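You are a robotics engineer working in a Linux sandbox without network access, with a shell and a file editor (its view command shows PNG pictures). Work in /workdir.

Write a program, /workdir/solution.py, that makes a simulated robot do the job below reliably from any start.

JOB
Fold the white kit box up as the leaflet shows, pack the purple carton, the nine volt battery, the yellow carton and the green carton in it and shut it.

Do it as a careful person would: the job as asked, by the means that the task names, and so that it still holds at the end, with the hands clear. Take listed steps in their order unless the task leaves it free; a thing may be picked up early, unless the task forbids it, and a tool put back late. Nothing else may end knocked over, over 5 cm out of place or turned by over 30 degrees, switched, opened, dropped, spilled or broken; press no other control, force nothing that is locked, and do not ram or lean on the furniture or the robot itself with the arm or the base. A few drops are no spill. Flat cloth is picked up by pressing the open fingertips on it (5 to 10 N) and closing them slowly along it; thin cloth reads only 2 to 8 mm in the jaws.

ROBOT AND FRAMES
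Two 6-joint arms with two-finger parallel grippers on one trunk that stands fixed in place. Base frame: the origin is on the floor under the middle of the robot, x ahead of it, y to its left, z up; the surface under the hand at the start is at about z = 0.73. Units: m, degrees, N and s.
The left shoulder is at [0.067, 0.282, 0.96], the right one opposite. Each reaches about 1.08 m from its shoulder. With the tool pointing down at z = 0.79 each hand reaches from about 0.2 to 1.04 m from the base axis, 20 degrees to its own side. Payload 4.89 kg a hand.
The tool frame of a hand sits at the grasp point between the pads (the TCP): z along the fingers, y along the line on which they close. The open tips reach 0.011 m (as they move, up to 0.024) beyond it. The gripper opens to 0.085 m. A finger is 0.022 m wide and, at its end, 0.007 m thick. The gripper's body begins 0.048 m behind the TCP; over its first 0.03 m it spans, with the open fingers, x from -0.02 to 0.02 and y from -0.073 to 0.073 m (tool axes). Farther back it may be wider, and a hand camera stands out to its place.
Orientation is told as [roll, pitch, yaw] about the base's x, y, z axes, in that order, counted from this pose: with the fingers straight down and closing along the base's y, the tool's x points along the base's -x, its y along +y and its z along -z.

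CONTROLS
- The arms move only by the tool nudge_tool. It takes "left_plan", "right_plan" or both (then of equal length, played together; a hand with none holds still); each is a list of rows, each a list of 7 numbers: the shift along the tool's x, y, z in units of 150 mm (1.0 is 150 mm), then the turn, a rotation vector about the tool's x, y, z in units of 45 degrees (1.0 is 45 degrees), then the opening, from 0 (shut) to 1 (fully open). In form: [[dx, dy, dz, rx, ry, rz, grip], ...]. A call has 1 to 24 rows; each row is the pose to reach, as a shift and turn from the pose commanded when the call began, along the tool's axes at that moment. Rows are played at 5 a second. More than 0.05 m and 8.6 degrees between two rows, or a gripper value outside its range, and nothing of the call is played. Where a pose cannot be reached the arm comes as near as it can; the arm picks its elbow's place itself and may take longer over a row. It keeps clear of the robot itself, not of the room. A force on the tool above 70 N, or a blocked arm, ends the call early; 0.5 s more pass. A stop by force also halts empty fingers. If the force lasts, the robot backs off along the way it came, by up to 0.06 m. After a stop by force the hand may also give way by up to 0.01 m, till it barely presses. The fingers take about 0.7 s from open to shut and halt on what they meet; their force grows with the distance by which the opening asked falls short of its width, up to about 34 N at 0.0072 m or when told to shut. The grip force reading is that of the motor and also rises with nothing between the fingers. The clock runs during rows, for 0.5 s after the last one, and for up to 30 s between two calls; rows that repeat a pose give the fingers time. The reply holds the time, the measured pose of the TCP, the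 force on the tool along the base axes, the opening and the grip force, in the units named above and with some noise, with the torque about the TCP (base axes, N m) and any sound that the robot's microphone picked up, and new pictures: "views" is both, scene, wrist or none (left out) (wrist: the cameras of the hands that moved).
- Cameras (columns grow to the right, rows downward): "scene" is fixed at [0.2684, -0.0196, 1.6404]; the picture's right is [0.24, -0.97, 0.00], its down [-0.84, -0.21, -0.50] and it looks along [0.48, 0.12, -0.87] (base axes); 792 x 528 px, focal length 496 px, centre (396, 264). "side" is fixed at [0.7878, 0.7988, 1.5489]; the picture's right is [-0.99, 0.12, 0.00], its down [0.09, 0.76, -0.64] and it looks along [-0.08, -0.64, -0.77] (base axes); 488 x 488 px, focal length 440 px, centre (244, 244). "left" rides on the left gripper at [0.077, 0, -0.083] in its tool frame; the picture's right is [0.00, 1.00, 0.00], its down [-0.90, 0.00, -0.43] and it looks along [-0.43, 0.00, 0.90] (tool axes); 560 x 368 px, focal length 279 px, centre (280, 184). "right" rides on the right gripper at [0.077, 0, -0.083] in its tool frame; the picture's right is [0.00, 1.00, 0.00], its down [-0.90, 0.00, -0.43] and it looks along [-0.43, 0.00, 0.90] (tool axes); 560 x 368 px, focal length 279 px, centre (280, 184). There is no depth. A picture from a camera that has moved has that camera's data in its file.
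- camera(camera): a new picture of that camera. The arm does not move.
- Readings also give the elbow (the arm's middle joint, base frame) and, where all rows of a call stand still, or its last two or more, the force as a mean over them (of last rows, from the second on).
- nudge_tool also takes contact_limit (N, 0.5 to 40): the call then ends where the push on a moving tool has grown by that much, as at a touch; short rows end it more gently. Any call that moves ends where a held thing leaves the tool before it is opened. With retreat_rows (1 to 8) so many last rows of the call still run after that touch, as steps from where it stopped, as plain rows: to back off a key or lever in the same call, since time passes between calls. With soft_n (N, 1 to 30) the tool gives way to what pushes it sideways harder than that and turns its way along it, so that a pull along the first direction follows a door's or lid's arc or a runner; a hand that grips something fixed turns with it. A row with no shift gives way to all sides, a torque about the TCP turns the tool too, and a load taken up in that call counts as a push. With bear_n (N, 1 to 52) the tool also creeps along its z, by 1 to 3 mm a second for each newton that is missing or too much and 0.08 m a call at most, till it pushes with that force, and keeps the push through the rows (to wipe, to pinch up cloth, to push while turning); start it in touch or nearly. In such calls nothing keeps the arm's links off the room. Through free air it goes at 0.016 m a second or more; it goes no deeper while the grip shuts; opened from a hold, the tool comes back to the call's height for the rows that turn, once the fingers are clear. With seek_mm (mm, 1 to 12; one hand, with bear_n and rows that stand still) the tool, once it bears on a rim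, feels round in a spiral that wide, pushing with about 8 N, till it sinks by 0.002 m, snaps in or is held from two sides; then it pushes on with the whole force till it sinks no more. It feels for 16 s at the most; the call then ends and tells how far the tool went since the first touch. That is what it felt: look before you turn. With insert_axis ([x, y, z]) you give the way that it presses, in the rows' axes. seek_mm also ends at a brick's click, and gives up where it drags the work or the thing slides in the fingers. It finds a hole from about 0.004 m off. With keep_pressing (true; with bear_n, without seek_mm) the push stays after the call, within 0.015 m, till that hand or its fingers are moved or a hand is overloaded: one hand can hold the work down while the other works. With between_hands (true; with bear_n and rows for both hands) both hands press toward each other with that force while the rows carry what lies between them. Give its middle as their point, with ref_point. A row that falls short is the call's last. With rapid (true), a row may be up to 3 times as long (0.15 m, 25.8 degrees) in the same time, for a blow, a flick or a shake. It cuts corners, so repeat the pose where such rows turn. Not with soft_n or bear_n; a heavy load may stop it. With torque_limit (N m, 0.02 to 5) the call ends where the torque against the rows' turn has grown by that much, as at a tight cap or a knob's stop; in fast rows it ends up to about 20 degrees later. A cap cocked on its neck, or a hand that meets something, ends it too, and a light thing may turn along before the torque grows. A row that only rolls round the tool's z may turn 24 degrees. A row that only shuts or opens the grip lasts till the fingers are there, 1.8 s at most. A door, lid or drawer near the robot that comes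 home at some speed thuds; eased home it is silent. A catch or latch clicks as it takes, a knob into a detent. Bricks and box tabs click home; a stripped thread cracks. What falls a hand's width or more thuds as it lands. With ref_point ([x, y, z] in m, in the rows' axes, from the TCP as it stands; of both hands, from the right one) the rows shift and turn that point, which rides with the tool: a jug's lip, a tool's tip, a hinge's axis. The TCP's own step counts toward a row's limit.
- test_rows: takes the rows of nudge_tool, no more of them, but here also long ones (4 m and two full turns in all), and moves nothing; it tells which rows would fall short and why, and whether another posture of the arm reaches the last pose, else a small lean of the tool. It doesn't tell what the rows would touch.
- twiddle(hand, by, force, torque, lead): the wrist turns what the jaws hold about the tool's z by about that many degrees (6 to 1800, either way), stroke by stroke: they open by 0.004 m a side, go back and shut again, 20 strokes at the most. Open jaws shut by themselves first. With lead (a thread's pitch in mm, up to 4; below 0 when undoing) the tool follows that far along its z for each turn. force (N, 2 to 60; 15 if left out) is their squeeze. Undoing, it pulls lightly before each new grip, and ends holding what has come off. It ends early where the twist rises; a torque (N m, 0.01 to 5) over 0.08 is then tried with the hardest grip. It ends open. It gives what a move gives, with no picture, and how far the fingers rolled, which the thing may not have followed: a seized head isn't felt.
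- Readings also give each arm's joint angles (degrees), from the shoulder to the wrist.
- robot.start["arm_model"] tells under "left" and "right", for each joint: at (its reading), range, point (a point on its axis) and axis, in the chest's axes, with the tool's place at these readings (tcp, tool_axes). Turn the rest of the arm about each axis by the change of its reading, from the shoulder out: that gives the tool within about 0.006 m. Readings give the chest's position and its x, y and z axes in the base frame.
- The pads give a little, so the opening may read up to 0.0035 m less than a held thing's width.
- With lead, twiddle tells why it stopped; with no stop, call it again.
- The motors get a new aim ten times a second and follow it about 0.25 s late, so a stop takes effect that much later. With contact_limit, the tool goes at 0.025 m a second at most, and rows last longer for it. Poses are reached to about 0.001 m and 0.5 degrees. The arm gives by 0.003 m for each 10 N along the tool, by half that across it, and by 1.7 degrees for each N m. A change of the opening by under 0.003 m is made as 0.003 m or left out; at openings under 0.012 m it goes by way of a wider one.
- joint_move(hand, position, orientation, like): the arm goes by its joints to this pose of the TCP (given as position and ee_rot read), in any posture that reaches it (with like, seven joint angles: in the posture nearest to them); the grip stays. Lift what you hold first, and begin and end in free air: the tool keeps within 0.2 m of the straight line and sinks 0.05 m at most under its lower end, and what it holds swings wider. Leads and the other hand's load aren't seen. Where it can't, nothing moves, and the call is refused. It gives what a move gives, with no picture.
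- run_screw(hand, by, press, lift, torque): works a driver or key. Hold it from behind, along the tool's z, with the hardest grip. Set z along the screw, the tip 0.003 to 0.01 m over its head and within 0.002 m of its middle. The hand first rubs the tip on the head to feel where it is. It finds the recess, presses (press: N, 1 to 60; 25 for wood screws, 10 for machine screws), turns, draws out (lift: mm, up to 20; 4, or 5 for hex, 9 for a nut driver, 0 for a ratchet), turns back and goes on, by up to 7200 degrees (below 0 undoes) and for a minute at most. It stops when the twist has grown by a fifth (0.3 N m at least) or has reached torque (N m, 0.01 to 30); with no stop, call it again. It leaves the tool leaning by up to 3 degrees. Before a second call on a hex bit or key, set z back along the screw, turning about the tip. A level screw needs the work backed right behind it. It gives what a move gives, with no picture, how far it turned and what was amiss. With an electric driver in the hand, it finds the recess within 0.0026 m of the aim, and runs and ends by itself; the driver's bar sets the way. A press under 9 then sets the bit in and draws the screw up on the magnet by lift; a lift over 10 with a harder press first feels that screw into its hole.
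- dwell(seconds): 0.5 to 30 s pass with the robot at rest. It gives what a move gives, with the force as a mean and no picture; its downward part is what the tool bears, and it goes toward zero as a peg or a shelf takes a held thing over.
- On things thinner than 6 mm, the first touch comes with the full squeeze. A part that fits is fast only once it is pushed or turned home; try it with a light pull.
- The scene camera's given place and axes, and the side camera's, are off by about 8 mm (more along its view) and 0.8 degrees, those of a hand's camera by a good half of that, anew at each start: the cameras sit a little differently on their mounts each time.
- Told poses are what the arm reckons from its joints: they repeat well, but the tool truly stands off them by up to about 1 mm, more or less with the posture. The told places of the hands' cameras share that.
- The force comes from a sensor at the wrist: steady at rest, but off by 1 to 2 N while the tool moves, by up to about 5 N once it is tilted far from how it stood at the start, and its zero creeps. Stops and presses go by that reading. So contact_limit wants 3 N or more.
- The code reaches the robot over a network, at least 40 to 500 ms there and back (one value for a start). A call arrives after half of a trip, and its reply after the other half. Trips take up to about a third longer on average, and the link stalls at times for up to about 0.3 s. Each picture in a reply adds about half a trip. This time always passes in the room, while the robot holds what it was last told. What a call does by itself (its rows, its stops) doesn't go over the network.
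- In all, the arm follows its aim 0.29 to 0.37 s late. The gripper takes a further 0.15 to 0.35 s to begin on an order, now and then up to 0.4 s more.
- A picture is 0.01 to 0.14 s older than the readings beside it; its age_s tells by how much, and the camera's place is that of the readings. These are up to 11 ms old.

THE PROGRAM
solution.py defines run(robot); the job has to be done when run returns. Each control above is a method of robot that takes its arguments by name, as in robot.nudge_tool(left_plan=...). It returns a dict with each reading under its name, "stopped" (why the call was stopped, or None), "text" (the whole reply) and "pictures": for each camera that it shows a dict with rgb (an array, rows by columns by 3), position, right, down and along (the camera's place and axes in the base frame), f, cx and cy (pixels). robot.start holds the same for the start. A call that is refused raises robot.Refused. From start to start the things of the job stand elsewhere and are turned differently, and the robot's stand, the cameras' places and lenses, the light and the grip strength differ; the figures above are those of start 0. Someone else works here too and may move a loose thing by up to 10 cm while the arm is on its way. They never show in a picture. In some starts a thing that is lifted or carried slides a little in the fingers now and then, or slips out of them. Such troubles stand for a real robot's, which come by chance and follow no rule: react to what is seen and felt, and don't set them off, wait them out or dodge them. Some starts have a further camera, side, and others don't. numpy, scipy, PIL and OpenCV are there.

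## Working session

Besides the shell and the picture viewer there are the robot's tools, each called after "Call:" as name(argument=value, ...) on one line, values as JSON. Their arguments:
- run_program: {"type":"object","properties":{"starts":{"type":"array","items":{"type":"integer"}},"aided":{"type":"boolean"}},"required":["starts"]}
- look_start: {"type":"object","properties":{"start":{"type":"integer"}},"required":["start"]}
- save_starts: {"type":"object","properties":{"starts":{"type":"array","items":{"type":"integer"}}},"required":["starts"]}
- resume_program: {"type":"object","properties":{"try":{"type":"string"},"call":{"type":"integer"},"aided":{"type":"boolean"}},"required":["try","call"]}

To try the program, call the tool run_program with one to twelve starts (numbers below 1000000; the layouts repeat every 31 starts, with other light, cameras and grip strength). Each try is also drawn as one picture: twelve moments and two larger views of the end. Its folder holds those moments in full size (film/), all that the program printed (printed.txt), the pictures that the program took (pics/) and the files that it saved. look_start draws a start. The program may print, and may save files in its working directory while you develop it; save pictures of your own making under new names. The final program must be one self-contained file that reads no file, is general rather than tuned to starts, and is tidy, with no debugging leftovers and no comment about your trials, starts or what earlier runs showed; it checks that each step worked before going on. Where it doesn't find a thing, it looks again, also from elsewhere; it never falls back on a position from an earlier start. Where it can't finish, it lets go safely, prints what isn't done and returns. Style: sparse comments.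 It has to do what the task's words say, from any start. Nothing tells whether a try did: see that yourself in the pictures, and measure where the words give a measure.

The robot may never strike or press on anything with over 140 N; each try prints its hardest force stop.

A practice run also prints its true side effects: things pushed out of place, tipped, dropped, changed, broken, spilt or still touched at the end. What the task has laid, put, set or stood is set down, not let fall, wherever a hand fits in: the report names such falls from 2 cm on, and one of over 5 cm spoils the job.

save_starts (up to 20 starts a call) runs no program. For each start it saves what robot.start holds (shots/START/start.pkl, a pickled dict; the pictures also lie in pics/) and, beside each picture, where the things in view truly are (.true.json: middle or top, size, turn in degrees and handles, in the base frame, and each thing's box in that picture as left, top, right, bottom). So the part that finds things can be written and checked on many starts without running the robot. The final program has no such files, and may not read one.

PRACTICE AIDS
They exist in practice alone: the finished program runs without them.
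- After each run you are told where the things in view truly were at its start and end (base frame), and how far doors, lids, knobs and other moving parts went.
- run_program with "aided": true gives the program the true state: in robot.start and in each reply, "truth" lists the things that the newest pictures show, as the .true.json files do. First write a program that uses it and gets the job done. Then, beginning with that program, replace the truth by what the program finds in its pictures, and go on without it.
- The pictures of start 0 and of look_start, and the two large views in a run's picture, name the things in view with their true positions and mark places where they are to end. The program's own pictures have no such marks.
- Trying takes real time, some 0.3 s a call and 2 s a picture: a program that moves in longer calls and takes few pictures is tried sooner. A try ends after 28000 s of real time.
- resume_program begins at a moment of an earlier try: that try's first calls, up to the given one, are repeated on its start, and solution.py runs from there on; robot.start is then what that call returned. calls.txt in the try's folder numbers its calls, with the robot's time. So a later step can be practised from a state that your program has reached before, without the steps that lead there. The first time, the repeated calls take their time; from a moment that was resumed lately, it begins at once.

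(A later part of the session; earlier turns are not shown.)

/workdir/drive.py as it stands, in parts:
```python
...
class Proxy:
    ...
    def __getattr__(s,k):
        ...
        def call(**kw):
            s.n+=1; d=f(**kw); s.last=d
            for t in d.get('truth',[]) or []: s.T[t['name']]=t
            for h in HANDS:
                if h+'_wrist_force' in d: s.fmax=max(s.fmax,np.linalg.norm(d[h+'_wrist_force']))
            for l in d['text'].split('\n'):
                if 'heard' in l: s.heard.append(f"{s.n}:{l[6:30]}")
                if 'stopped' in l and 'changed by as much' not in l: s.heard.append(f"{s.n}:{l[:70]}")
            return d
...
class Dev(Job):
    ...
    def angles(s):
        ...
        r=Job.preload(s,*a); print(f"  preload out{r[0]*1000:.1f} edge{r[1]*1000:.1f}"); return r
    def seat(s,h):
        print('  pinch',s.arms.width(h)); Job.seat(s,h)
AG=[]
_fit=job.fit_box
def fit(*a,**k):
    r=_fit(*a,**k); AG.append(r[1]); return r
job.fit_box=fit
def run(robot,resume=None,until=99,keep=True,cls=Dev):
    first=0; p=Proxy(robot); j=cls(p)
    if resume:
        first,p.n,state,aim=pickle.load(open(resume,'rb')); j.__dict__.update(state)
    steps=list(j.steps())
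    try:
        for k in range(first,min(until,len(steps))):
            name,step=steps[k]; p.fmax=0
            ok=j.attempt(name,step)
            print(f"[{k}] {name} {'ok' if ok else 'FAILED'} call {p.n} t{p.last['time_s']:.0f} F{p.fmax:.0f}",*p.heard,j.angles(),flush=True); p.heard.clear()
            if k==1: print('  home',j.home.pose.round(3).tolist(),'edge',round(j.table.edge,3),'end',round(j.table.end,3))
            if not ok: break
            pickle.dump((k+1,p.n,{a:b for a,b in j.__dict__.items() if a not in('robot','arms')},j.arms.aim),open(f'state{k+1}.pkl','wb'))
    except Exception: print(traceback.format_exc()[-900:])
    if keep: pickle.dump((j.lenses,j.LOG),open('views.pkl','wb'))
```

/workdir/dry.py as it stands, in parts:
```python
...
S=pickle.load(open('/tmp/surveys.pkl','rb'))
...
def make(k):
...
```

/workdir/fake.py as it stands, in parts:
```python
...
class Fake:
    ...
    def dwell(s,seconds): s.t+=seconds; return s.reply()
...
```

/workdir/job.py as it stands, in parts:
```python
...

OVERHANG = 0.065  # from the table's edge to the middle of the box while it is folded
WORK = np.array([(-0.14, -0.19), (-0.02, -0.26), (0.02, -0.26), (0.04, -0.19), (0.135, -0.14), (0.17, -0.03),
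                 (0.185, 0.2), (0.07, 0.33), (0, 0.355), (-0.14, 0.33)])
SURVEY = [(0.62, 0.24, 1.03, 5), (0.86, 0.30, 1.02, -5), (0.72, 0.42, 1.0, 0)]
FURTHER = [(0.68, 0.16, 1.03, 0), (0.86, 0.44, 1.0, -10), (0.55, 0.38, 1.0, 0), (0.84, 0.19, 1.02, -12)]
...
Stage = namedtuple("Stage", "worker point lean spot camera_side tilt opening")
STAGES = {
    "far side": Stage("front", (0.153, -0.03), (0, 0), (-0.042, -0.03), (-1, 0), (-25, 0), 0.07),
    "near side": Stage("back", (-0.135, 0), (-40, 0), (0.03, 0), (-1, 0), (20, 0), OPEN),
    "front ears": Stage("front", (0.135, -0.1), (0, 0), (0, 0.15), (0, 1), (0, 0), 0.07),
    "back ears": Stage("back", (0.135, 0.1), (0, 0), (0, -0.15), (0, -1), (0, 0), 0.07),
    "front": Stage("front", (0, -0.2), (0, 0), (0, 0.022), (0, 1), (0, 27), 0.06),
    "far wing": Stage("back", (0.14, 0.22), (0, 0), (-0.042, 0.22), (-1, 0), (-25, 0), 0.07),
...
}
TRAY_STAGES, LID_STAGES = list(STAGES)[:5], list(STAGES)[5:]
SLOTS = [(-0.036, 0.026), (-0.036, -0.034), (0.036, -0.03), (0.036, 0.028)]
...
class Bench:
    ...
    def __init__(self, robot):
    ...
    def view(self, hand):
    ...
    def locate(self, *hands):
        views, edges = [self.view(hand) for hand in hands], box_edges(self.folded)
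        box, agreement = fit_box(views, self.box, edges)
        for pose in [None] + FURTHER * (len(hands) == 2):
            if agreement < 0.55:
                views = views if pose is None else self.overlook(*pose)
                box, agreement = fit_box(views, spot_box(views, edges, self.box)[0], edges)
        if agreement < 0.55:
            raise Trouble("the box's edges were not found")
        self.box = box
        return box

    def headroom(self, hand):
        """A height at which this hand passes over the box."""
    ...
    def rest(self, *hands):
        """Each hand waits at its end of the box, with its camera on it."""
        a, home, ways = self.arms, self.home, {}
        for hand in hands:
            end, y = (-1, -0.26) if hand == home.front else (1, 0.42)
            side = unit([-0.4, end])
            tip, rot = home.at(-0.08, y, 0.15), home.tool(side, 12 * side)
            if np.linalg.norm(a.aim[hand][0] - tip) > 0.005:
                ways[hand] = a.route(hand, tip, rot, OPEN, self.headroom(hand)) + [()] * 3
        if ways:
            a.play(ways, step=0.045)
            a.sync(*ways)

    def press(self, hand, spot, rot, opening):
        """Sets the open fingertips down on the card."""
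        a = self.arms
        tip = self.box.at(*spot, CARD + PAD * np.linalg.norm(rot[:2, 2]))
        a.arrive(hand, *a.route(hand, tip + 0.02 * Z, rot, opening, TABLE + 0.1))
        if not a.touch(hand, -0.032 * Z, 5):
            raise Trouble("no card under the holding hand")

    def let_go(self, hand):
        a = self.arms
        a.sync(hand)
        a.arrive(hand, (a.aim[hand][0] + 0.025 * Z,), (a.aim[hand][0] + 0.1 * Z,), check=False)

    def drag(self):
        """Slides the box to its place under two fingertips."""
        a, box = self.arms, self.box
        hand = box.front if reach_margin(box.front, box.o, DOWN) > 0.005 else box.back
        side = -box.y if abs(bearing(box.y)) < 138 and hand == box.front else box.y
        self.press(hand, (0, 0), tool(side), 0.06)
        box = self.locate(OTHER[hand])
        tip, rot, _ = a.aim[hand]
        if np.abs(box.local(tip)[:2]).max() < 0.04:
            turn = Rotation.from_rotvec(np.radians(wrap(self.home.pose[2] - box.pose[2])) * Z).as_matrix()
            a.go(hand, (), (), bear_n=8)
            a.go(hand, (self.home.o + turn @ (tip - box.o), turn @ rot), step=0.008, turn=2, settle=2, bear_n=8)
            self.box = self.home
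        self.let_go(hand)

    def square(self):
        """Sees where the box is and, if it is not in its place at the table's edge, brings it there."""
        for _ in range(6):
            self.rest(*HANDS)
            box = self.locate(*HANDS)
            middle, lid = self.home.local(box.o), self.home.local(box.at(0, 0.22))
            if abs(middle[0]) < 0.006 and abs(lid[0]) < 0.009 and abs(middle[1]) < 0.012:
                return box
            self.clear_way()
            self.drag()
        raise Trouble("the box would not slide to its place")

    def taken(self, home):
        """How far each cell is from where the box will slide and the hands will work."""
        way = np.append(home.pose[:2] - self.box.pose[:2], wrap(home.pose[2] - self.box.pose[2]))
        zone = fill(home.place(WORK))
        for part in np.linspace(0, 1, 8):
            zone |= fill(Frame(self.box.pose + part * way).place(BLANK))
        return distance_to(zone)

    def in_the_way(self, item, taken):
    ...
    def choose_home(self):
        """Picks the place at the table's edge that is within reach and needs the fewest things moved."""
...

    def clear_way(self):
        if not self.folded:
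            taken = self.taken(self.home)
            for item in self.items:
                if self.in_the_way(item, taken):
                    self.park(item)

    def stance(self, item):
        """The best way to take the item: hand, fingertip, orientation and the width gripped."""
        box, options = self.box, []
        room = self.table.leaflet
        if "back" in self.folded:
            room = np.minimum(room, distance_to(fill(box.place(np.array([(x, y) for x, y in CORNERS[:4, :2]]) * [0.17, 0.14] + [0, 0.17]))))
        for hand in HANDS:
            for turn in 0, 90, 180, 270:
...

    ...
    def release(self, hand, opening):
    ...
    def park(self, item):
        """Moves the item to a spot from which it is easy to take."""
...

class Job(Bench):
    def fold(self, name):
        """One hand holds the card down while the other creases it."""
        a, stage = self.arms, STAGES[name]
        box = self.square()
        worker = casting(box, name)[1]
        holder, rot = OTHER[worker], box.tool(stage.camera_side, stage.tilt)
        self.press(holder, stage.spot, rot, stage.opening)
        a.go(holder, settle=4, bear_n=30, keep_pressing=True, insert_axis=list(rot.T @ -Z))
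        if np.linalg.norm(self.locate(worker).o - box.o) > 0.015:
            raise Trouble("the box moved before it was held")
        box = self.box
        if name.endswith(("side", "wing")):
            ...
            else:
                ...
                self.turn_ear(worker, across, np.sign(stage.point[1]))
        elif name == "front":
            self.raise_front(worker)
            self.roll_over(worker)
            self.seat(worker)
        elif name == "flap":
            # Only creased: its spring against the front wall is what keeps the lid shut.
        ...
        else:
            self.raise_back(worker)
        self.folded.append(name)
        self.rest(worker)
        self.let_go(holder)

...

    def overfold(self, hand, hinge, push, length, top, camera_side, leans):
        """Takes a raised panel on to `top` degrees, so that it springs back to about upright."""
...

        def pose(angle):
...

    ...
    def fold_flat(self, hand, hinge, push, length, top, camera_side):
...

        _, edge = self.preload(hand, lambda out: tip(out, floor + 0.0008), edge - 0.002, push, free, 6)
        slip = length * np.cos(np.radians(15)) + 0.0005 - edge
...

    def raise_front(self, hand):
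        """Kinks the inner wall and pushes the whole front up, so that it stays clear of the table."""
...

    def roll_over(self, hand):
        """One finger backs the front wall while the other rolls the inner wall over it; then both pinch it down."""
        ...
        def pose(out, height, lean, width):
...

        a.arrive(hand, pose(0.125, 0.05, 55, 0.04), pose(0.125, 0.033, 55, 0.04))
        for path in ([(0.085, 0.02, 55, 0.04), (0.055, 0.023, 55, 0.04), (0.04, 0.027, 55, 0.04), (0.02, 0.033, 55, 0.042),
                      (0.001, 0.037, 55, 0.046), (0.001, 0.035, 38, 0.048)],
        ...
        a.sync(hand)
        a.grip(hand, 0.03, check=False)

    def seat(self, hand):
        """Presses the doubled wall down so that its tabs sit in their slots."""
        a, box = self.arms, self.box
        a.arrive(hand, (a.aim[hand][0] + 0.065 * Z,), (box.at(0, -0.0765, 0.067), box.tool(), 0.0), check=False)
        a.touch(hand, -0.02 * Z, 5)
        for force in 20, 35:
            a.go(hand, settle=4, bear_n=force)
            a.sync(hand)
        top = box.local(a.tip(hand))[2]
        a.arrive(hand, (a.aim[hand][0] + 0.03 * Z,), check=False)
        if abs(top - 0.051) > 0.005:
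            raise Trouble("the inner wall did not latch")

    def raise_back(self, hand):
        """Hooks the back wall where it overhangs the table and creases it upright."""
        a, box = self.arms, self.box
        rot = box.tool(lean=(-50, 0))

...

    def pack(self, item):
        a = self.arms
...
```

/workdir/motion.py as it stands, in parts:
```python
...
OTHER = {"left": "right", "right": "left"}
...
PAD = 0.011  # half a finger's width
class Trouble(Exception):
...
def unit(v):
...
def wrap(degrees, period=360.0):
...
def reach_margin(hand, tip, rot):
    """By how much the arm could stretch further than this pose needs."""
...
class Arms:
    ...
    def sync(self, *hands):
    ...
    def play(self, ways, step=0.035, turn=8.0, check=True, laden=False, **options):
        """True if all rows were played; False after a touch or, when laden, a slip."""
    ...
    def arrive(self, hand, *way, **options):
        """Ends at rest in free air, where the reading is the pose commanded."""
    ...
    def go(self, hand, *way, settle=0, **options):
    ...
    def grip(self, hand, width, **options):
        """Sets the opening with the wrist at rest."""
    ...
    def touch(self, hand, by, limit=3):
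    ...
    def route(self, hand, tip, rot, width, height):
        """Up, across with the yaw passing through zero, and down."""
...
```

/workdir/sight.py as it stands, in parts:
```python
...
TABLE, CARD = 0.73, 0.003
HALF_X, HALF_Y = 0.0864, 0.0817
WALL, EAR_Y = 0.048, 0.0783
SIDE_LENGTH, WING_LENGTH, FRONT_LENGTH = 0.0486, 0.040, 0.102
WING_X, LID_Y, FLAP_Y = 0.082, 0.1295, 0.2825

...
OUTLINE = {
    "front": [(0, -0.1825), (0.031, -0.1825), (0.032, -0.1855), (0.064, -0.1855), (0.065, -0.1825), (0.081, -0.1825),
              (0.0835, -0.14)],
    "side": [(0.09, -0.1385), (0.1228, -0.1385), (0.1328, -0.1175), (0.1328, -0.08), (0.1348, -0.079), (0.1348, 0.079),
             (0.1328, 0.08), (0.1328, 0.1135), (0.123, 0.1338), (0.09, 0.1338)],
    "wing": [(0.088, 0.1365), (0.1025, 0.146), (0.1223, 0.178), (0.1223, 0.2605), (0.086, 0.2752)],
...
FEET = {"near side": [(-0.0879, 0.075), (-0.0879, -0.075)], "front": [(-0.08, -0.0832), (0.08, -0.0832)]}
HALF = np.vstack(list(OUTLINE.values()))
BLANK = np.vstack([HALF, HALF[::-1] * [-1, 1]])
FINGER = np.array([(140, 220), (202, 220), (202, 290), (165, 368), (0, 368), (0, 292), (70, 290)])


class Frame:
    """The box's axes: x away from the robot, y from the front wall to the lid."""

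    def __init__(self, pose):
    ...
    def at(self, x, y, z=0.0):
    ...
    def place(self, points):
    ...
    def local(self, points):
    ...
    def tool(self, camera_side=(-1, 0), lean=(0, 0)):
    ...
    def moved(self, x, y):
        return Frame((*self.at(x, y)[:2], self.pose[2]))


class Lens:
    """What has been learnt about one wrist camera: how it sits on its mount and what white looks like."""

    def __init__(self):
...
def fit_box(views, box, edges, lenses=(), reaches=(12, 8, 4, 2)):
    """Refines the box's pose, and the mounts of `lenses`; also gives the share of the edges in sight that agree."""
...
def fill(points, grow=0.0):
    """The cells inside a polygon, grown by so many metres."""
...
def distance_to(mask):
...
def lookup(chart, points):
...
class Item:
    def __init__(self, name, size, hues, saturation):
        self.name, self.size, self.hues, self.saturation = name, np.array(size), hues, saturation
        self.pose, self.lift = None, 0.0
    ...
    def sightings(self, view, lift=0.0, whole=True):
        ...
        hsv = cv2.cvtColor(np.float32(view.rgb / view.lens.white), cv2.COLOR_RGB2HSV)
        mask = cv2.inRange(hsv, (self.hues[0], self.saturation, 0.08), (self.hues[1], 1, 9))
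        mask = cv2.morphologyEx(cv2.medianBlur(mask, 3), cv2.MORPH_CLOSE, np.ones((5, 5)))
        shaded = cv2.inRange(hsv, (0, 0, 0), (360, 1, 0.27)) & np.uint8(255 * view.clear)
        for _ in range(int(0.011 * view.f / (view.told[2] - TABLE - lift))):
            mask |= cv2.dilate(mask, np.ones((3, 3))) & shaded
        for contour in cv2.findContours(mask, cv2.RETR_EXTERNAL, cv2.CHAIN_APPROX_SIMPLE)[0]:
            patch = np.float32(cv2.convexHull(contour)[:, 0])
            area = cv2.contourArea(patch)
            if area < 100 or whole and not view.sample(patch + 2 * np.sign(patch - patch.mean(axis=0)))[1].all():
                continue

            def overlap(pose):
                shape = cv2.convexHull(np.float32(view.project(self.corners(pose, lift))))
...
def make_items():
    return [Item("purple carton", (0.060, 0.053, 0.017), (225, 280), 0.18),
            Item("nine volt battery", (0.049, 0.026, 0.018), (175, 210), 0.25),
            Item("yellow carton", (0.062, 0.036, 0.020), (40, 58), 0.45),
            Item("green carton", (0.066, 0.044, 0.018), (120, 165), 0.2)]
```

```bash
cd /workdir && for r in 025 026 027 028 029 030; do echo "== $r"; cut -c1-170 runs/${r}_*/printed.txt | head -22; done; ls runs/029_*
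```

```text
== 025
    BOX [0.729, -0.067, 0.731] 0.0 0 fw=18 iw=11 LB=78 LF=80 Ls=80 RB=80 RF=77 Rs=78 wt=37
(0.055, 0.023, 55, 0.04) t226 r tip[ 0.7293 -0.1925  0.7696] e[ 0.3 -0.2  0.2] F[ 1.6 -3.8  4.9] w0.0405 
    BOX [0.729, -0.067, 0.731] -1.0 0 fw=30 iw=18 wt=66
(0.04, 0.027, 55, 0.04) t228 r tip[ 0.7292 -0.1781  0.7738] e[ 0.2 -0.8  0.4] F[ 1.5 -4.7  4.3] w0.0405 
    BOX [0.729, -0.067, 0.731] -1.0 0 fw=43 wt=69
(0.02, 0.033, 55, 0.04) t230 r tip[ 0.7293 -0.1579  0.7794] e[ 0.3 -0.6 -0. ] F[ 1.4 -4.   4.1] w0.0405 
    BOX [0.729, -0.067, 0.731] -1.0 0 fw=59 LF=81 Ls=79 RF=80 Rs=77 wt=68
(0.001, 0.038, 55, 0.04) t233 r tip[ 0.7296 -0.1397  0.7843] e[ 0.6 -1.5 -0.1] F[ 0.3 -5.6  4. ] w0.0408 
    BOX [0.729, -0.067, 0.731] -1.0 0 fw=86 iw=13 LF=93 Ls=78 RF=94 wt=44
(0.001, 0.036, 40, 0.04) t235 r tip[ 0.7291 -0.134   0.7798] e[0.1 0.3 1. ] F[ 0.9 -2.8  4.7] w0.0405 
    BOX [0.729, -0.067, 0.731] -1.0 0 fw=91 iw=16 LF=102 Ls=80 RF=104 Rs=80 wt=53
(0.001, 0.032, 25, 0.036) t238 r tip[ 0.7291 -0.1329  0.7718] e[0.1 0.5 2.2] F[ 0.  -0.9  7.1] w0.036 
    BOX [0.729, -0.067, 0.731] -1.0 0 fw=90 iw=23 LF=102 Ls=87 RF=103 Rs=88 wt=73
(0.001, 0.025, 15, 0.032) t240 r tip[ 0.7295 -0.1336  0.762 ] e[0. 0. 0.] F[-0.2  1.2  2.9] w0.0333 STOP
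    BOX [0.729, -0.067, 0.731] -1.0 0 iw=21 LF=91 Ls=90 RF=91 Rs=90 wt=97
(0.001, 0.02, 8, 0.026) t242 r tip[ 0.7293 -0.1361  0.7542] e[0.3 0.7 2.4] F[-0.4  0.6  6.8] w0.0272 
    BOX [0.729, -0.067, 0.731] -1.0 0 iw=43 LF=90 RF=90 wt=98
(0.001, 0.017, 3, 0.018) t243 r tip[ 0.7289 -0.1395  0.7505] e[0. 0. 0.] F[0.  0.6 1.9] w0.0211 STOP
    BOX [0.729, -0.067, 0.731] -1.0 0 iw=59
squeeze t246 r tip[ 0.7295 -0.1407  0.7509] e[0.5 4.6 4.9] F[-1.6 10.4  8.9] w0.0201 
    BOX [0.729, -0.067, 0.731] -1.0 0 fw=89 iw=62 wt=97
['time_s: 245.6']
== 026
    BOX [0.729, -0.067, 0.731] 0.0 0 fw=18 iw=11 LB=78 LF=80 Ls=80 RB=80 RF=77 Rs=78 wt=37
(0.001, 0.037, 55, 0.046) t229 r tip[ 0.7293 -0.1372  0.7858] e[ 0.3 -0.7 -0.1] F[ 1.4 -4.9  3.3] w0.0459 
    BOX [0.729, -0.067, 0.731] -1.0 0 fw=88 iw=12 LF=94 Ls=78 RF=96 Rs=76 wt=41
(0.001, 0.035, 38, 0.048) t232 r tip[ 0.7294 -0.131   0.7805] e[ 0.4 -0.2  0.7] F[-0.1 -4.2  4.4] w0.049 
    BOX [0.729, -0.067, 0.731] -1.0 0 fw=92 iw=17 LF=103 Ls=80 RF=105 Rs=79 wt=50
(0.001, 0.031, 23, 0.047) t234 r tip[ 0.7294 -0.1277  0.7737] e[0.4 0.4 3.5] F[-2.1 -2.8 10. ] w0.0479 
    BOX [0.729, -0.067, 0.731] -1.0 0 fw=92 iw=39 Ls=83 Rs=83 wt=52
(0.001, 0.027, 13, 0.039) t237 r tip[ 0.7289 -0.1307  0.762 ] e[-0.1  0.   0.6] F[-0.8 -0.8  6.7] w0.0401 
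    BOX [0.729, -0.067, 0.731] -1.0 0 fw=90 iw=57 LF=93 Ls=86 RF=93 Rs=86 wt=62
(0.001, 0.024, 8, 0.029) t239 r tip[ 0.7298 -0.1353  0.7581] e[0.8 0.  2.1] F[-1.2 -1.3  5. ] w0.0299 
    BOX [0.729, -0.067, 0.731] -1.0 0 iw=66 LF=91 Ls=87 RF=91 Rs=87 wt=71
(0.001, 0.023, 4, 0.019) t240 r tip[ 0.7297 -0.1403  0.7549] e[ 0.7 -0.   1.3] F[ 0.  -1.2  4.6] w0.0207 
    BOX [0.729, -0.067, 0.731] -1.0 0 fw=88 iw=82 LF=89 RF=89 wt=74
(0.001, 0.024, 2, 0.014) t243 r tip[ 0.7293 -0.1438  0.7546] e[ 0.3 -1.1  0.3] F[ 1.5 -0.6  1.3] w0.0119 
    BOX [0.729, -0.067, 0.731] -1.0 0 fw=89 iw=102 wt=70
(0.0015, 0.025, 0, 0.008) t245 r tip[ 0.7293 -0.1447  0.7543] e[ 0.3  1.5 -0.7] F[ 1.1  3.5 -0. ] w0.0109 
    BOX [0.729, -0.067, 0.731] -1.0 0 iw=107
(0.0015, 0.02, 0, 0.008) t247 r tip[ 0.7293 -0.1448  0.7541] e[0.3 1.4 4.1] F[-1.7  3.6  8.8] w0.0109 
    BOX [0.729, -0.067, 0.731] -1.0 0 
(0.0015, 0.018, 0, 0.0) t248 r tip[ 0.7291 -0.1454  0.7541] e[0.1 4.8 6.1] F[-2.3 11.  12.6] w0.0092 
    BOX [0.729, -0.067, 0.731] -1.0 0 iw=110
   open BOX [0.729, -0.067, 0.731] -1.0 0 fw=88 iw=93 wt=63
== 027
    BOX [0.729, -0.067, 0.731] -1.0 0 fw=90 iw=107 LB=78 LF=90 Ls=88 RB=80 RF=90 Rs=88 wt=70
bear15 t246 r tip[ 0.7298 -0.1448  0.7501] e[ 0.6  0.  -4. ] F[-1.4  3.5  9. ] w0.0109 
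    BOX [0.729, -0.067, 0.731] -1.0 0 
bear25 t248 r tip[ 0.7303 -0.1447  0.7381] e[  0.5   0.1 -12. ] F[-0.2  3.1 11.6] w0.0109 
    BOX [0.729, -0.067, 0.731] -1.0 0 iw=109
bear35 t250 r tip[ 0.7305 -0.1447  0.7327] e[ 0.2  0.  -5.4] F[-4.4  0.8 24.6] w0.0105 
    BOX [0.729, -0.067, 0.731] -1.0 0 
bear45 t252 r tip[ 0.7306 -0.1448  0.7326] e[ 0.1 -0.1 -0.1] F[-9.9 -1.4 42.8] w0.0105 
    BOX [0.729, -0.067, 0.731] -1.0 0 
open t256 r tip[ 0.7301 -0.1461  0.7341] e[-0.5 -1.4  0.7] F[0.2 1.4 0.6] w0.0309 
   open BOX [0.729, -0.067, 0.731] -1.0 0 fw=89 iw=102 wt=65
   up BOX [0.729, -0.067, 0.731] -1.0 0 fw=52 iw=65 LF=82 Ls=83 RF=82 Rs=83 wt=41
== 028
    BOX [0.729, -0.067, 0.731] 0.0 0 fw=18 iw=11 LB=78 LF=80 Ls=80 RB=80 RF=77 Rs=78 wt=37
(0.001, 0.032, 25, 0.036) t230 r tip[ 0.7294 -0.1323  0.7721] e[0.4 1.1 2.5] F[-0.9 -1.6  6.9] w0.0367 
    BOX [0.729, -0.067, 0.731] -1.0 0 fw=91 iw=22 LF=103 Ls=87 RF=104 Rs=87 wt=72
(0.001, 0.025, 15, 0.032) t232 r tip[ 0.7294 -0.1341  0.7623] e[0.4 0.2 3.1] F[ 0.8 -1.8  6.2] w0.0313 
    BOX [0.729, -0.067, 0.731] -1.0 0 iw=24 LF=93 Ls=90 RF=93 Rs=90 wt=97
(0.001, 0.02, 8, 0.026) t235 r tip[ 0.729  -0.1364  0.7529] e[0.  0.5 1. ] F[ 0.3 -2.9  5.8] w0.0269 
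    BOX [0.729, -0.067, 0.731] -1.0 0 iw=47 LF=90 RF=90
(0.001, 0.021, 4, 0.022) t237 r tip[ 0.7291 -0.1387  0.7521] e[ 0.1 -0.   0.3] F[ 2.  -0.7  0.8] w0.0224 
    BOX [0.729, -0.067, 0.731] -1.0 0 iw=55 wt=98
(0.001, 0.025, 3, 0.018) t240 r tip[ 0.7289 -0.1404  0.7552] e[-0.1  0.4 -0.3] F[-0.5  0.6 -3.5] w0.0197 
    BOX [0.729, -0.067, 0.731] -1.0 0 fw=89 iw=59 wt=97
(0.001, 0.029, 2, 0.014) t242 r tip[ 0.7289 -0.1417  0.7568] e[-0.1  1.  -2.5] F[ 0.7  1.6 -8.8] w0.018 
    BOX [0.729, -0.067, 0.731] -1.0 0 iw=62
(0.0015, 0.031, 0, 0.008) t243 r tip[ 0.7289 -0.143   0.7583] e[-0.1  3.2 -2.7] F[ 1.3  8.2 -9.8] w0.0177 
    BOX [0.729, -0.068, 0.732] -1.0 0 
(-0.0035, 0.031, 0, 0.0) t245 r tip[ 0.729  -0.1433  0.7585] e[ 0.   1.9 -2.5] F[ 0.8  4.7 -8.7] w0.0173 
    BOX [0.729, -0.069, 0.732] -1.0 0 
(-0.0035, 0.02, 0, 0.0) t248 r tip[ 0.7291 -0.1435  0.758 ] e[0.1 1.7 8. ] F[-5.6  2.8 12.3] w0.0173 
    BOX [0.729, -0.069, 0.731] -1.0 0 
(-0.0035, 0.008, 0, 0.0) t250 r tip[ 0.7292 -0.1435  0.758 ] e[ 0.2  1.7 20. ] F[-12.7   0.2  37.2] w0.0173 
    BOX [0.729, -0.069, 0.731] -1.0 0 
   open BOX [0.73, -0.069, 0.731] -1.0 0 fw=88 iw=52 wt=92
== 029
    BOX [0.729, -0.067, 0.731] -1.0 0 fw=90 iw=107 LB=78 LF=90 Ls=88 RB=80 Rs=88 wt=70
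sq t247 r tip[ 0.729  -0.1457  0.7544] e[-0.2  0.1  0.3] F[-0.1  4.4  0.1] w0.0092 
    BOX [0.729, -0.067, 0.731] -1.0 0 iw=108 wt=72
down0 t249 r tip[ 0.729  -0.1457  0.7544] e[-0.2  0.1  5.3] F[-0.3  4.3  9.4] w0.0092 
    BOX [0.729, -0.067, 0.731] -1.0 0 
down1 t251 r tip[ 0.729  -0.1458  0.7543] e[-0.2  0.  10.2] F[-3.6  3.3 19.9] w0.0092 
    BOX [0.729, -0.067, 0.731] -1.0 0 
down2 t253 r tip[ 0.7297 -0.1458  0.7521] e[ 0.5  0.  13. ] F[-5.1  2.8 25.8] w0.0095 
    BOX [0.729, -0.068, 0.731] -1.0 0 iw=107 wt=74
down3 t256 r tip[ 0.7305 -0.1458  0.7476] e[ 1.3 -0.  13.5] F[-4.1  1.5 25.9] w0.0095 
    BOX [0.729, -0.068, 0.731] -1.0 0 iw=105 wt=76
down4 t258 r tip[ 0.7313 -0.1461  0.743 ] e[ 2.1 -0.3 13.9] F[-1.9  3.5 25.9] w0.0092 
    BOX [0.729, -0.068, 0.731] -1.0 0 iw=103 wt=78
    BOX [0.729, -0.068, 0.731] -1.0 0 
{'white kit box inner wall': 102.1, 'white kit box front wall': 89.7, 'white kit box wall top': 78.4, 'white kit box back wall': 0.0}
open t261 r tip[ 0.7315 -0.146   0.7434] e[ 0.2  0.1 -0.2] F[0.3 0.5 0.3] w0.0303 
   open BOX [0.729, -0.068, 0.731] -1.0 0 wt=77
   up BOX [0.729, -0.068, 0.731] -1.0 0 
== 030
    BOX [0.729, -0.068, 0.731] -1.0 0 fw=90 iw=102 LB=78 LF=90 Ls=89 RB=80 Rs=89 wt=77
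touch t268 r tip[ 0.7276 -0.1449  0.7827] e[0. 0. 0.] F[-0.1  0.   1.8] w0.0 STOP stopped in row 9 (right hand): the force on the tool changed by as much as was asked; th
seat t269 r tip[ 0.7277 -0.1441  0.7816] e[ 0.2  0.8 -1.1] F[-4.2 -0.6 15.6] w0.0  heard: click, click
    BOX [0.729, -0.068, 0.731] -1.0 0 fw=90 iw=99 LF=91 wt=80
seat t271 r tip[ 0.7276 -0.1436  0.7807] e[-0.1  0.5 -0.9] F[-9.1 -1.  30.9] w0.0 
    BOX [0.73, -0.068, 0.731] -1.0 0 iw=90 wt=89
   seated BOX [0.73, -0.068, 0.731] -1.0 0 fw=89 LF=90
    BOX [0.73, -0.068, 0.731] -1.0 0 
pinch t282 r tip[ 0.7289 -0.1466  0.7416] e[ 0.3 -0.2  0.2] F[0.3 0.3 0.3] w0.0095 
    BOX [0.73, -0.068, 0.732] -1.0 0 iw=91
raise t289 l tip[0.6117 0.1402 0.7784] e[-1.9 -0.3  0.7] F[ 0.1  1.9 -1.1] w0.0 
    BOX [0.731, -0.068, 0.734] -2.0 2 fw=90 Lw=4 lid=10
raise t292 l tip[0.6136 0.0952 0.8315] e[-1.9 -0.2  0.4] F[-0.6  1.9 -1.3] w0.0 
    BOX [0.731, -0.068, 0.735] -2.0 2 LB=79 Lw=6 lid=52
raise t295 l tip[0.6177 0.0175 0.8565] e[-2.8 -0.5  0.2] F[-3.4  3.1 -1.3] w0.0 
    BOX [0.734, -0.068, 0.737] -3.0 3 LB=80 Lw=5 lid=95
   rest BOX [0.731, -0.068, 0.733] -1.0 1 fw=90 LB=78 Lw=2 lid=42
laid t305 l tip[0.7614 0.1512 0.7467] e[-2.5  0.   0.7] F[ 0. -0.  0.] w0.0853 
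    BOX [0.73, -0.068, 0.733] -1.0 1 lid=4
hold t309 l tip[0.7619 0.1511 0.7358] e[ 0.2  0.  -1.5] F[-7.3  1.5 19.5] w0.0857 
   released BOX [0.73, -0.068, 0.733] -1.0 1 bw=1 lid=0 wt=88
    BOX [0.731, -0.068, 0.733] -1.0 1 
calls.txt
film
film.png
pics
printed.txt
solution.py
```

```bash
cd /workdir && ls -la /tmp/surveys.pkl && cat > t_pull.py <<'EOF'
from dry import *
for k in sorted(S):
    r,j=make(k); j.choose_home(); b,h=j.box,j.home; T=S[k][2]
    lf=[t for n,t in T.items() if 'leaf' in n]
    o=f"{k:2d} turn{wrap(h.pose[2]-b.pose[2]):4.0f} "
    for hand,p in ((b.front,(0.0945,-0.148)),(b.back,(0.115,0.15)),(b.back,(0.09,0.29))):
        d=h.at(*p)-b.at(*p); l0=d@b.axes.T; l1=d@h.axes.T
        lean=next((l for l in (0,10,20,30,40) if reach_margin(hand,b.at(*p),b.tool(lean=(-l,0)))>0.01),99)
        o+=f"| {l0[0]*1000:4.0f},{l0[1]*1000:4.0f} > {l1[0]*1000:4.0f},{l1[1]*1000:4.0f} L{lean:2d} lf{lookup(j.table.leaflet,b.at(*p))*1000:3.0f} "
    print(o)
print(lf)
EOF
python t_pull.py
```

```text
-rw-r--r-- 1 agent agent 5447854 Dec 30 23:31 /tmp/surveys.pkl
 0 turn -25 | -191, -99 > -131,-171 L 0 lf123 |  -66,-136 >   -2,-151 L 0 lf188 |   -4,-139 >   55,-127 L 0 lf261 
 3 turn  39 | -285,  40 > -246,-149 L20 lf 64 | -101, -40 >  -52, -95 L 0 lf199 |   -6, -56 >   31, -47 L 0 lf317 
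 8 turn -26 | -142,  92 > -167,  20 L10 lf 78 |  -12,  52 >  -34,  41 L 0 lf146 |   52,  49 >   25,  67 L 0 lf244 
11 turn -21 | -201,  68 > -212,  -7 L10 lf 86 |  -97,  41 > -105,   5 L 0 lf103 |  -46,  41 >  -57,  22 L 0 lf178 
17 turn  -1 |  -51,  -7 >  -51,  -8 L 0 lf172 |  -46,  -7 >  -46,  -8 L 0 lf160 |  -44,  -7 >  -43,  -7 L 0 lf215 
20 turn  38 | -191,  40 > -175, -86 L30 lf 88 |  -12, -36 >   13, -36 L 0 lf240 |   79, -50 >   94,   9 L 0 lf361 
21 turn  28 |  -68,  13 >  -55,  43 L 0 lf208 | -209, -12 > -191,  87 L20 lf 80 | -272, -40 > -259,  91 L20 lf 57 
25 turn   6 |  -98, -20 > -100,  -9 L 0 lf108 | -129, -19 > -131,  -5 L 0 lf 88 | -144, -23 > -146,  -7 L 0 lf152 
29 turn  -3 | -171,  62 > -174,  53 L 0 lf 71 | -156,  60 > -159,  52 L10 lf 56 | -148,  61 > -151,  54 L 0 lf165 
[{'name': 'leaflet', 'centre': [1.083, -0.157, 0.863], 'size': [0.42, 0.193, 0.265], 'yaw': -88.0, 'tilt': 0, 'foot_top_z': [0.73, 0.995]}]
```

```bash
cd /workdir && cp job.py /tmp/job_v1.py && cp sight.py /tmp/sight_v1.py
python - <<'EOF'
import re
s=open('job.py').read()
def sub(a,b,cnt=1):
    global s
    assert s.count(a)>=1,a
    s=s.replace(a,b,cnt)
def cut(a,b,new):
    global s
    i=s.index(a); k=s.index(b,i); s=s[:i]+new+s[k:]
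sub("OVERHANG = 0.065","OVERHANG = 0.061")
sub("SURVEY = [",'''SWEPT = mirrored([(0.09, -0.19), (0.125, -0.17), (0.14, -0.12), (0.145, 0.16), (0.125, 0.265), (0.07, 0.325)])
SURVEY = [''')
sub('''    "front": Stage("front", (0, -0.2), (0, 0), (0, 0.022), (0, 1), (0, 27), 0.06),''',
'''    "inner wall": Stage("front", (-0.085, -0.17), (-50, 0), (0, -0.1228), (0, 1), (0, -2), 0.04),
    "front": Stage("front", (0, -0.1), (0, 0), (0, 0.022), (0, 1), (0, 27), 0.06),''')
sub("list(STAGES)[:5], list(STAGES)[5:]","list(STAGES)[:6], list(STAGES)[6:]")
sub('''        box, agreement = fit_box(views, self.box, edges)
''','''        box, agreement = max((fit_box(views, self.box, edges, reaches=reaches) for reaches in ((4, 2), (12, 8, 4, 2))),
                             key=lambda fit: fit[1])
''')
sub('''(-1, -0.26) if hand == home.front else (1, 0.42)''','''(-1, -0.21) if hand == home.front else (1, 0.38)''')
sub('''home.at(-0.08, y, 0.15), home.tool(side, 12 * side)''','''home.at(-0.07, y, 0.2), home.tool(side, 26 * side)''')
cut("    def press(self","    def square(self",'''    def let_go(self, hand):
        a = self.arms
        a.sync(hand)
        a.arrive(hand, (a.aim[hand][0] + 0.025 * Z,), (a.aim[hand][0] + 0.1 * Z,), check=False)

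    def pull(self):
        """Slides the flat box to its place with a fingertip in a corner of its outline near each end."""
        a, box, ways = self.arms, self.box, {}
        for hand, x, y, gap in (box.front, 0.0835, -0.147, (0.008, -0.005)), (box.back, 0.104, 0.1418, (0.013, 0.004)):
            across = 1 if (self.home.at(0, y) - box.at(0, y)) @ (box.x + self.home.x) < 0.004 else -1

            def pose(frame, lean, out=0, height=0.0):
                rot, slope = frame.tool(lean=(-lean, 0)), np.radians(lean)
                corner = frame.at(across * (x + out * gap[0] + 0.002 * np.tan(slope)), y + out * gap[1], height)
                return corner - across * PAD * rot[:, 0], rot

            def fits(lean):
                tip, rot = pose(box, lean, 1)
                return reach_margin(hand, tip, rot) > 0.008 and lookup(self.table.leaflet, tip - 0.08 * rot[:, 2]) > 0.07

            lean = next(filter(fits, range(0, 36, 5)), 35) if across > 0 else 0
            a.arrive(hand, *a.route(hand, *pose(box, lean, 1, 0.02), 0.0, TABLE + 0.08))
            a.touch(hand, -0.025 * Z)
            height = a.aim[hand][0][2] - pose(box, lean)[0][2] + 0.0005
            ways[hand] = ([pose(box, lean, 1, height)] + [pose(frame, lean, 0, height) for frame in box.way_to(self.home)]
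                          + [pose(self.home, lean, 1, height), pose(self.home, lean, 1, 0.06)])
        a.play({hand: way[:-2] + [()] * 2 for hand, way in ways.items()}, step=0.008)
        self.box = self.home
        a.play({hand: way[-2:] for hand, way in ways.items()}, step=0.012)

    def tow(self):
        """Slides the box to its place by its far wall."""
        a, box = self.arms, self.box

        def poses(hand):
            side = (0, -1 if hand == box.front else 1)
            return [(frame.at(HALF_X, 0, 0.028), frame.tool(side)) for frame in box.way_to(self.home)]

        hand = max((box.front, box.back), key=lambda hand: min(0.01, *(reach_margin(hand, *pose) for pose in poses(hand))))
        a.arrive(hand, *a.route(hand, *poses(hand)[0], 0.04, self.headroom(hand)))
        a.grip(hand, 0.0)
        a.go(hand, *poses(hand), step=0.008, settle=2)
        self.box = self.home
        self.release(hand, 0.04)

''')
sub('''abs(middle[0]) < 0.006 and abs(lid[0]) < 0.009 and abs(middle[1]) < 0.012:''','''abs(middle[0]) < 0.005 and abs(lid[0]) < 0.007 and abs(front[0]) < 0.007 and abs(middle[1]) < 0.015:''')
sub('''            middle, lid = self.home.local(box.o), self.home.local(box.at(0, 0.22))''','''            front, middle, lid = (self.home.local(box.at(0, y)) for y in (-0.17, 0, 0.22))''')
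sub('''            self.clear_way()
            self.drag()
''','''            if self.folded:
                self.tow()
            elif not self.clear_way():
                self.pull()
''')
cut("        way = np.append(home.pose[:2]","        return distance_to(zone)",'''        zone = fill(home.place(WORK))
        for frame in self.box.way_to(home):
            zone |= fill(frame.place(SWEPT))
''')
cut("    def clear_way","    def stance",'''    def clear_way(self):
        taken = self.taken(self.home)
        blocking = [item for item in self.items if self.in_the_way(item, taken)]
        for item in blocking:
            self.park(item)
        return blocking

''')
cut("        holder, rot = OTHER[worker]","        if np.linalg.norm(self.locate(worker)",'''        self.hold(OTHER[worker], stage)
''')
sub("        self.let_go(holder)","        self.let_go(OTHER[worker])")
sub('''class Job(Bench):
''','''class Job(Bench):
    def hold(self, hand, stage):
        """Keeps the card pressed to the table under the open fingertips."""
        a, rot = self.arms, self.box.tool(stage.camera_side, stage.tilt)
        tip = self.box.at(*stage.spot, CARD + PAD * np.linalg.norm(rot[:2, 2]))
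        a.arrive(hand, *a.route(hand, tip + 0.02 * Z, rot, stage.opening, TABLE + 0.1))
        if not a.touch(hand, -0.032 * Z, 5):
            raise Trouble("no card under the holding hand")
        # The arm gives more along the tool than across it; pressing this way keeps the tips from wandering.
        a.go(hand, settle=4, bear_n=30, keep_pressing=True, insert_axis=list(unit(-rot[2] * [1, 1, 2])))

''')
sub('''        elif name == "front":
            self.raise_front(worker)
            self.roll_over(worker)
            self.seat(worker)
''','''        elif name == "inner wall":
            # Creased first, this fold leads the roll, so that the tabs pass over the floor.
            self.hook(worker, box.at(-0.082, INNER_Y, CARD / 2), -box.y, 75)
        elif name == "front":
            self.hook(worker, box.at(-0.0835, -HALF_Y, CARD / 2), -box.y, 75)
            if not any(self.roll_over(worker) for _ in range(3)):
                raise Trouble("the inner wall did not latch")
''')
sub("            self.raise_back(worker)\n","""            self.hook(worker, box.at(-HALF_X, HALF_Y, CARD / 2), box.y, 93)
            a.go(worker, (box.at(-0.17, 0.3, 0.1),))
""")
sub("edge - 0.002, push, free, 6)","edge - 0.002, push, free, 10)")
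cut("    def raise_front","    def roll_over",'''    def hook(self, hand, hinge, along, top):
        """Gets a finger under a panel where it overhangs the table and turns it up to `top` degrees."""
        a, box = self.arms, self.box
        rot = box.tool(lean=(-50, 0))

        def tip(angle):
            t = np.radians(angle)
            normal = Z * np.cos(t) - along * np.sin(t)
            edge = hinge + 0.035 * (along * np.cos(t) + Z * np.sin(t)) - CARD / 2 * normal
            push = unit(box.x * np.cos(t) + np.tan(np.radians(50)) * normal)
            return (edge - push * (PAD * abs(push @ rot[:, 0]) + 0.007 * abs(push @ rot[:, 1]))
                    + min(0.011 + angle / 5000, 0.016) * rot[:, 2])

        under = tip(0) - 0.005 * Z
        a.arrive(hand, *a.route(hand, under - 0.026 * box.x, rot, 0.0, TABLE + 0.075))
        a.go(hand, (under,), *[(tip(t),) for t in np.linspace(0, top, 18)], settle=2)
        self.robot.dwell(seconds=10 if top > 90 else 2)
        a.go(hand, *[(tip(t),) for t in np.linspace(top - 3, 0.3 * top, 7)], (tip(0.3 * top) - 0.05 * box.x,))

''')
sub('''        a.arrive(hand, pose(0.125, 0.05, 55, 0.04), pose(0.125, 0.033, 55, 0.04))
        for path in ([(0.085, 0.02, 55, 0.04), (0.055''','''        a.arrive(hand, *a.route(hand, *pose(0.1, 0.025, 55, 0.04), TABLE + 0.07))
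        for path in ([(0.085, 0.02, 55, 0.04), (0.055''')
cut("        a.grip(hand, 0.03, check=False)\n\n    def seat","    def pack",'''        a.grip(hand, 0.03, check=False)
        return self.seat(hand)

    def seat(self, hand):
        """Presses the doubled wall down so that its tabs click home, and feels whether it stays upright."""
        a, box = self.arms, self.box
        a.arrive(hand, (a.aim[hand][0] + 0.075 * Z,), (box.at(0, -0.0765, 0.075), box.tool(), 0.0), check=False)
        a.touch(hand, -0.028 * Z, 5)
        for force in 20, 35:
            a.go(hand, settle=4, bear_n=force)
            a.sync(hand)
        a.arrive(hand, (a.aim[hand][0] + 0.04 * Z,), (box.at(0, -0.145, 0.08),), (box.at(0, -0.145, 0.042),), check=False)
        free = a.force(hand)
        a.go(hand, (box.at(0, -0.096, 0.042),), step=0.008, settle=3)
        upright = (free - a.force(hand)) @ box.y < 1.2
        a.go(hand, (box.at(0, -0.145, 0.042),))
        return upright

''')
open('job.py','w').write(s)

s=open('sight.py').read()
sub("WING_X, LID_Y, FLAP_Y = 0.082, 0.1295, 0.2825","WING_X, INNER_Y, FLAP_Y = 0.082, -0.1364, 0.2825")
sub("SIDE_LENGTH, WING_LENGTH, FRONT_LENGTH = 0.0486, 0.040, 0.102","SIDE_LENGTH, WING_LENGTH = 0.0486, 0.040")
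sub('''    "front": [(0, -0.1825), (0.031''','''    "inner wall": [(0, -0.1825), (0.031''')
sub('''HALF = np.vstack(list(OUTLINE.values()))
BLANK = np.vstack([HALF, HALF[::-1] * [-1, 1]])
''','')
sub('''

class Frame:''','''

def mirrored(half):
    return np.vstack([half, np.multiply(half, [-1, 1])[::-1]])


BLANK = mirrored(np.vstack(list(OUTLINE.values())))


class Frame:''')
sub('''        return Frame((*self.at(x, y)[:2], self.pose[2]))
''','''        return Frame((*self.at(x, y)[:2], self.pose[2]))

    def way_to(self, goal):
        change = np.append(goal.pose[:2] - self.pose[:2], wrap(goal.pose[2] - self.pose[2]))
        return [Frame(self.pose + part * change) for part in np.linspace(0, 1, 8)]
''')
cut("        mask = cv2.inRange(hsv, (self.hues[0]","            patch = np.float32",'''        shaded = cv2.inRange(hsv, (0, 0, 0), (360, 1, 0.27)) & np.uint8(255 * view.clear)
        contours = []
        for saturation in self.saturations:
            mask = cv2.inRange(hsv, (self.hues[0], saturation, 0.08), (self.hues[1], 1, 9))
            mask = cv2.morphologyEx(cv2.medianBlur(mask, 3), cv2.MORPH_CLOSE, np.ones((5, 5)))
            for _ in range(int(0.011 * view.f / (view.told[2] - TABLE - lift))):
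                mask |= cv2.dilate(mask, np.ones((3, 3))) & shaded
            contours += cv2.findContours(mask, cv2.RETR_EXTERNAL, cv2.CHAIN_APPROX_SIMPLE)[0]
        for contour in contours:
''')
sub("def __init__(self, name, size, hues, saturation):","def __init__(self, name, size, hues, saturations):")
sub("self.hues, self.saturation = name, np.array(size), hues, saturation","self.hues, self.saturations = name, np.array(size), hues, saturations")
sub("(225, 280), 0.18)","(225, 280), (0.18, 0.09))"); sub("(175, 210), 0.25)","(175, 210), (0.25, 0.11))"); sub("(40, 58), 0.45)","(37, 58), (0.45, 0.17))"); sub("(120, 165), 0.2)","(120, 165), (0.2, 0.09))")
open('sight.py','w').write(s)

s=open('drive.py').read()
sub("if 'stopped' in l and 'changed by as much' not in l:","if 'stopped' in l and 'changed by as much' not in l and ('left the tool' not in l or s.job.carrier):")
sub("first=0; p=Proxy(robot); j=cls(p)","first=0; p=Proxy(robot); j=cls(p); p.job=j; out=sys.stdout; sys.stdout=open('log.txt','w',buffering=1); k=0; ok=False")
cut("    def seat(s,h):","AG=[]",'''    def seat(s,h):
        print('  pinched',s.angles()); r=Job.seat(s,h); print('  seat',r,s.angles()); return r
    def hook(s,*a):
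        Job.hook(s,*a); print('  hook',s.angles())
    def pull(s): print('  pull'); Job.pull(s)
    def tow(s): print('  tow'); Job.tow(s)
''')
s+='''    sys.stdout=out; print('ended at step',k,ok)
'''
open('drive.py','w').write(s)

s=open('dry.py').read()
cut("    def press(s","    def overfold",'''    def hold(s,hand,stage):
        try: Job.hold(s,hand,stage)
        except Trouble: pass
''')
open('dry.py','w').write(s)
EOF
grep -n "LID_Y\|FRONT_LENGTH\|HALF\b" *.py | grep -v fold.py | head; time python dry.py "(0,3,11,17,20,21,29)" some 2>&1 | cut -c1-200
```

```text
--- start 0 home [ 0.56   0.064 45.   ] lid [ 0.546  0.05  45.   ] in way ['g'] r15 l15 r15 l15 l15 r15 r15 l15 l15 l15
time 884
--- start 3 home [ 6.49e-01  8.80e-02 -9.00e+01] lid [ 6.49e-01  8.80e-02 -9.00e+01] in way [] l15 r15 l15 r15 l15 l15 r15 l15 r15 r15
time 747
--- start 11 home [ 6.5e-01 -6.2e-02  9.0e+01] lid [ 6.5e-01 -6.2e-02  9.0e+01] in way ['y'] r15 l15 r15 l15 r15 r15 l15 r15 l15 l15
time 814
--- start 17 home [ 6.99e-01 -5.80e-02  9.00e+01] lid [ 6.99e-01 -5.80e-02  9.00e+01] in way ['g'] r15 l15 r15 l15 r15 r15 l15 r15 l15 l15
time 771
--- start 20 home [ 7.5e-01  5.8e-02 -9.0e+01] lid [ 7.5e-01  5.8e-02 -9.0e+01] in way ['p', 'y'] l15 r15 l15 r15 r15 l15 r15 l15 r15 r15
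time 847
--- start 21 home [ 6.51e-01 -5.80e-02  9.00e+01] lid [ 6.51e-01 -5.80e-02  9.00e+01] in way ['p', 'y'] r15 l15 r15 l15 r15 r15 l15 r15 l15 l15
time 850
--- start 29 home [ 6.49e-01 -4.80e-02  9.00e+01] lid [ 6.49e-01 -4.80e-02  9.00e+01] in way ['n'] r15 l15 r15 l15 r15 r15 l15 r15 l15 l15
time 776
real	0m34.290s
user	0m31.841s
sys	0m0.904s
```

```bash
cd /workdir && cat > solution.py <<'EOF'
import sys; sys.path.insert(0,'/workdir')
import drive
def run(robot): drive.run(robot)
EOF
```

```text
(no output)
```

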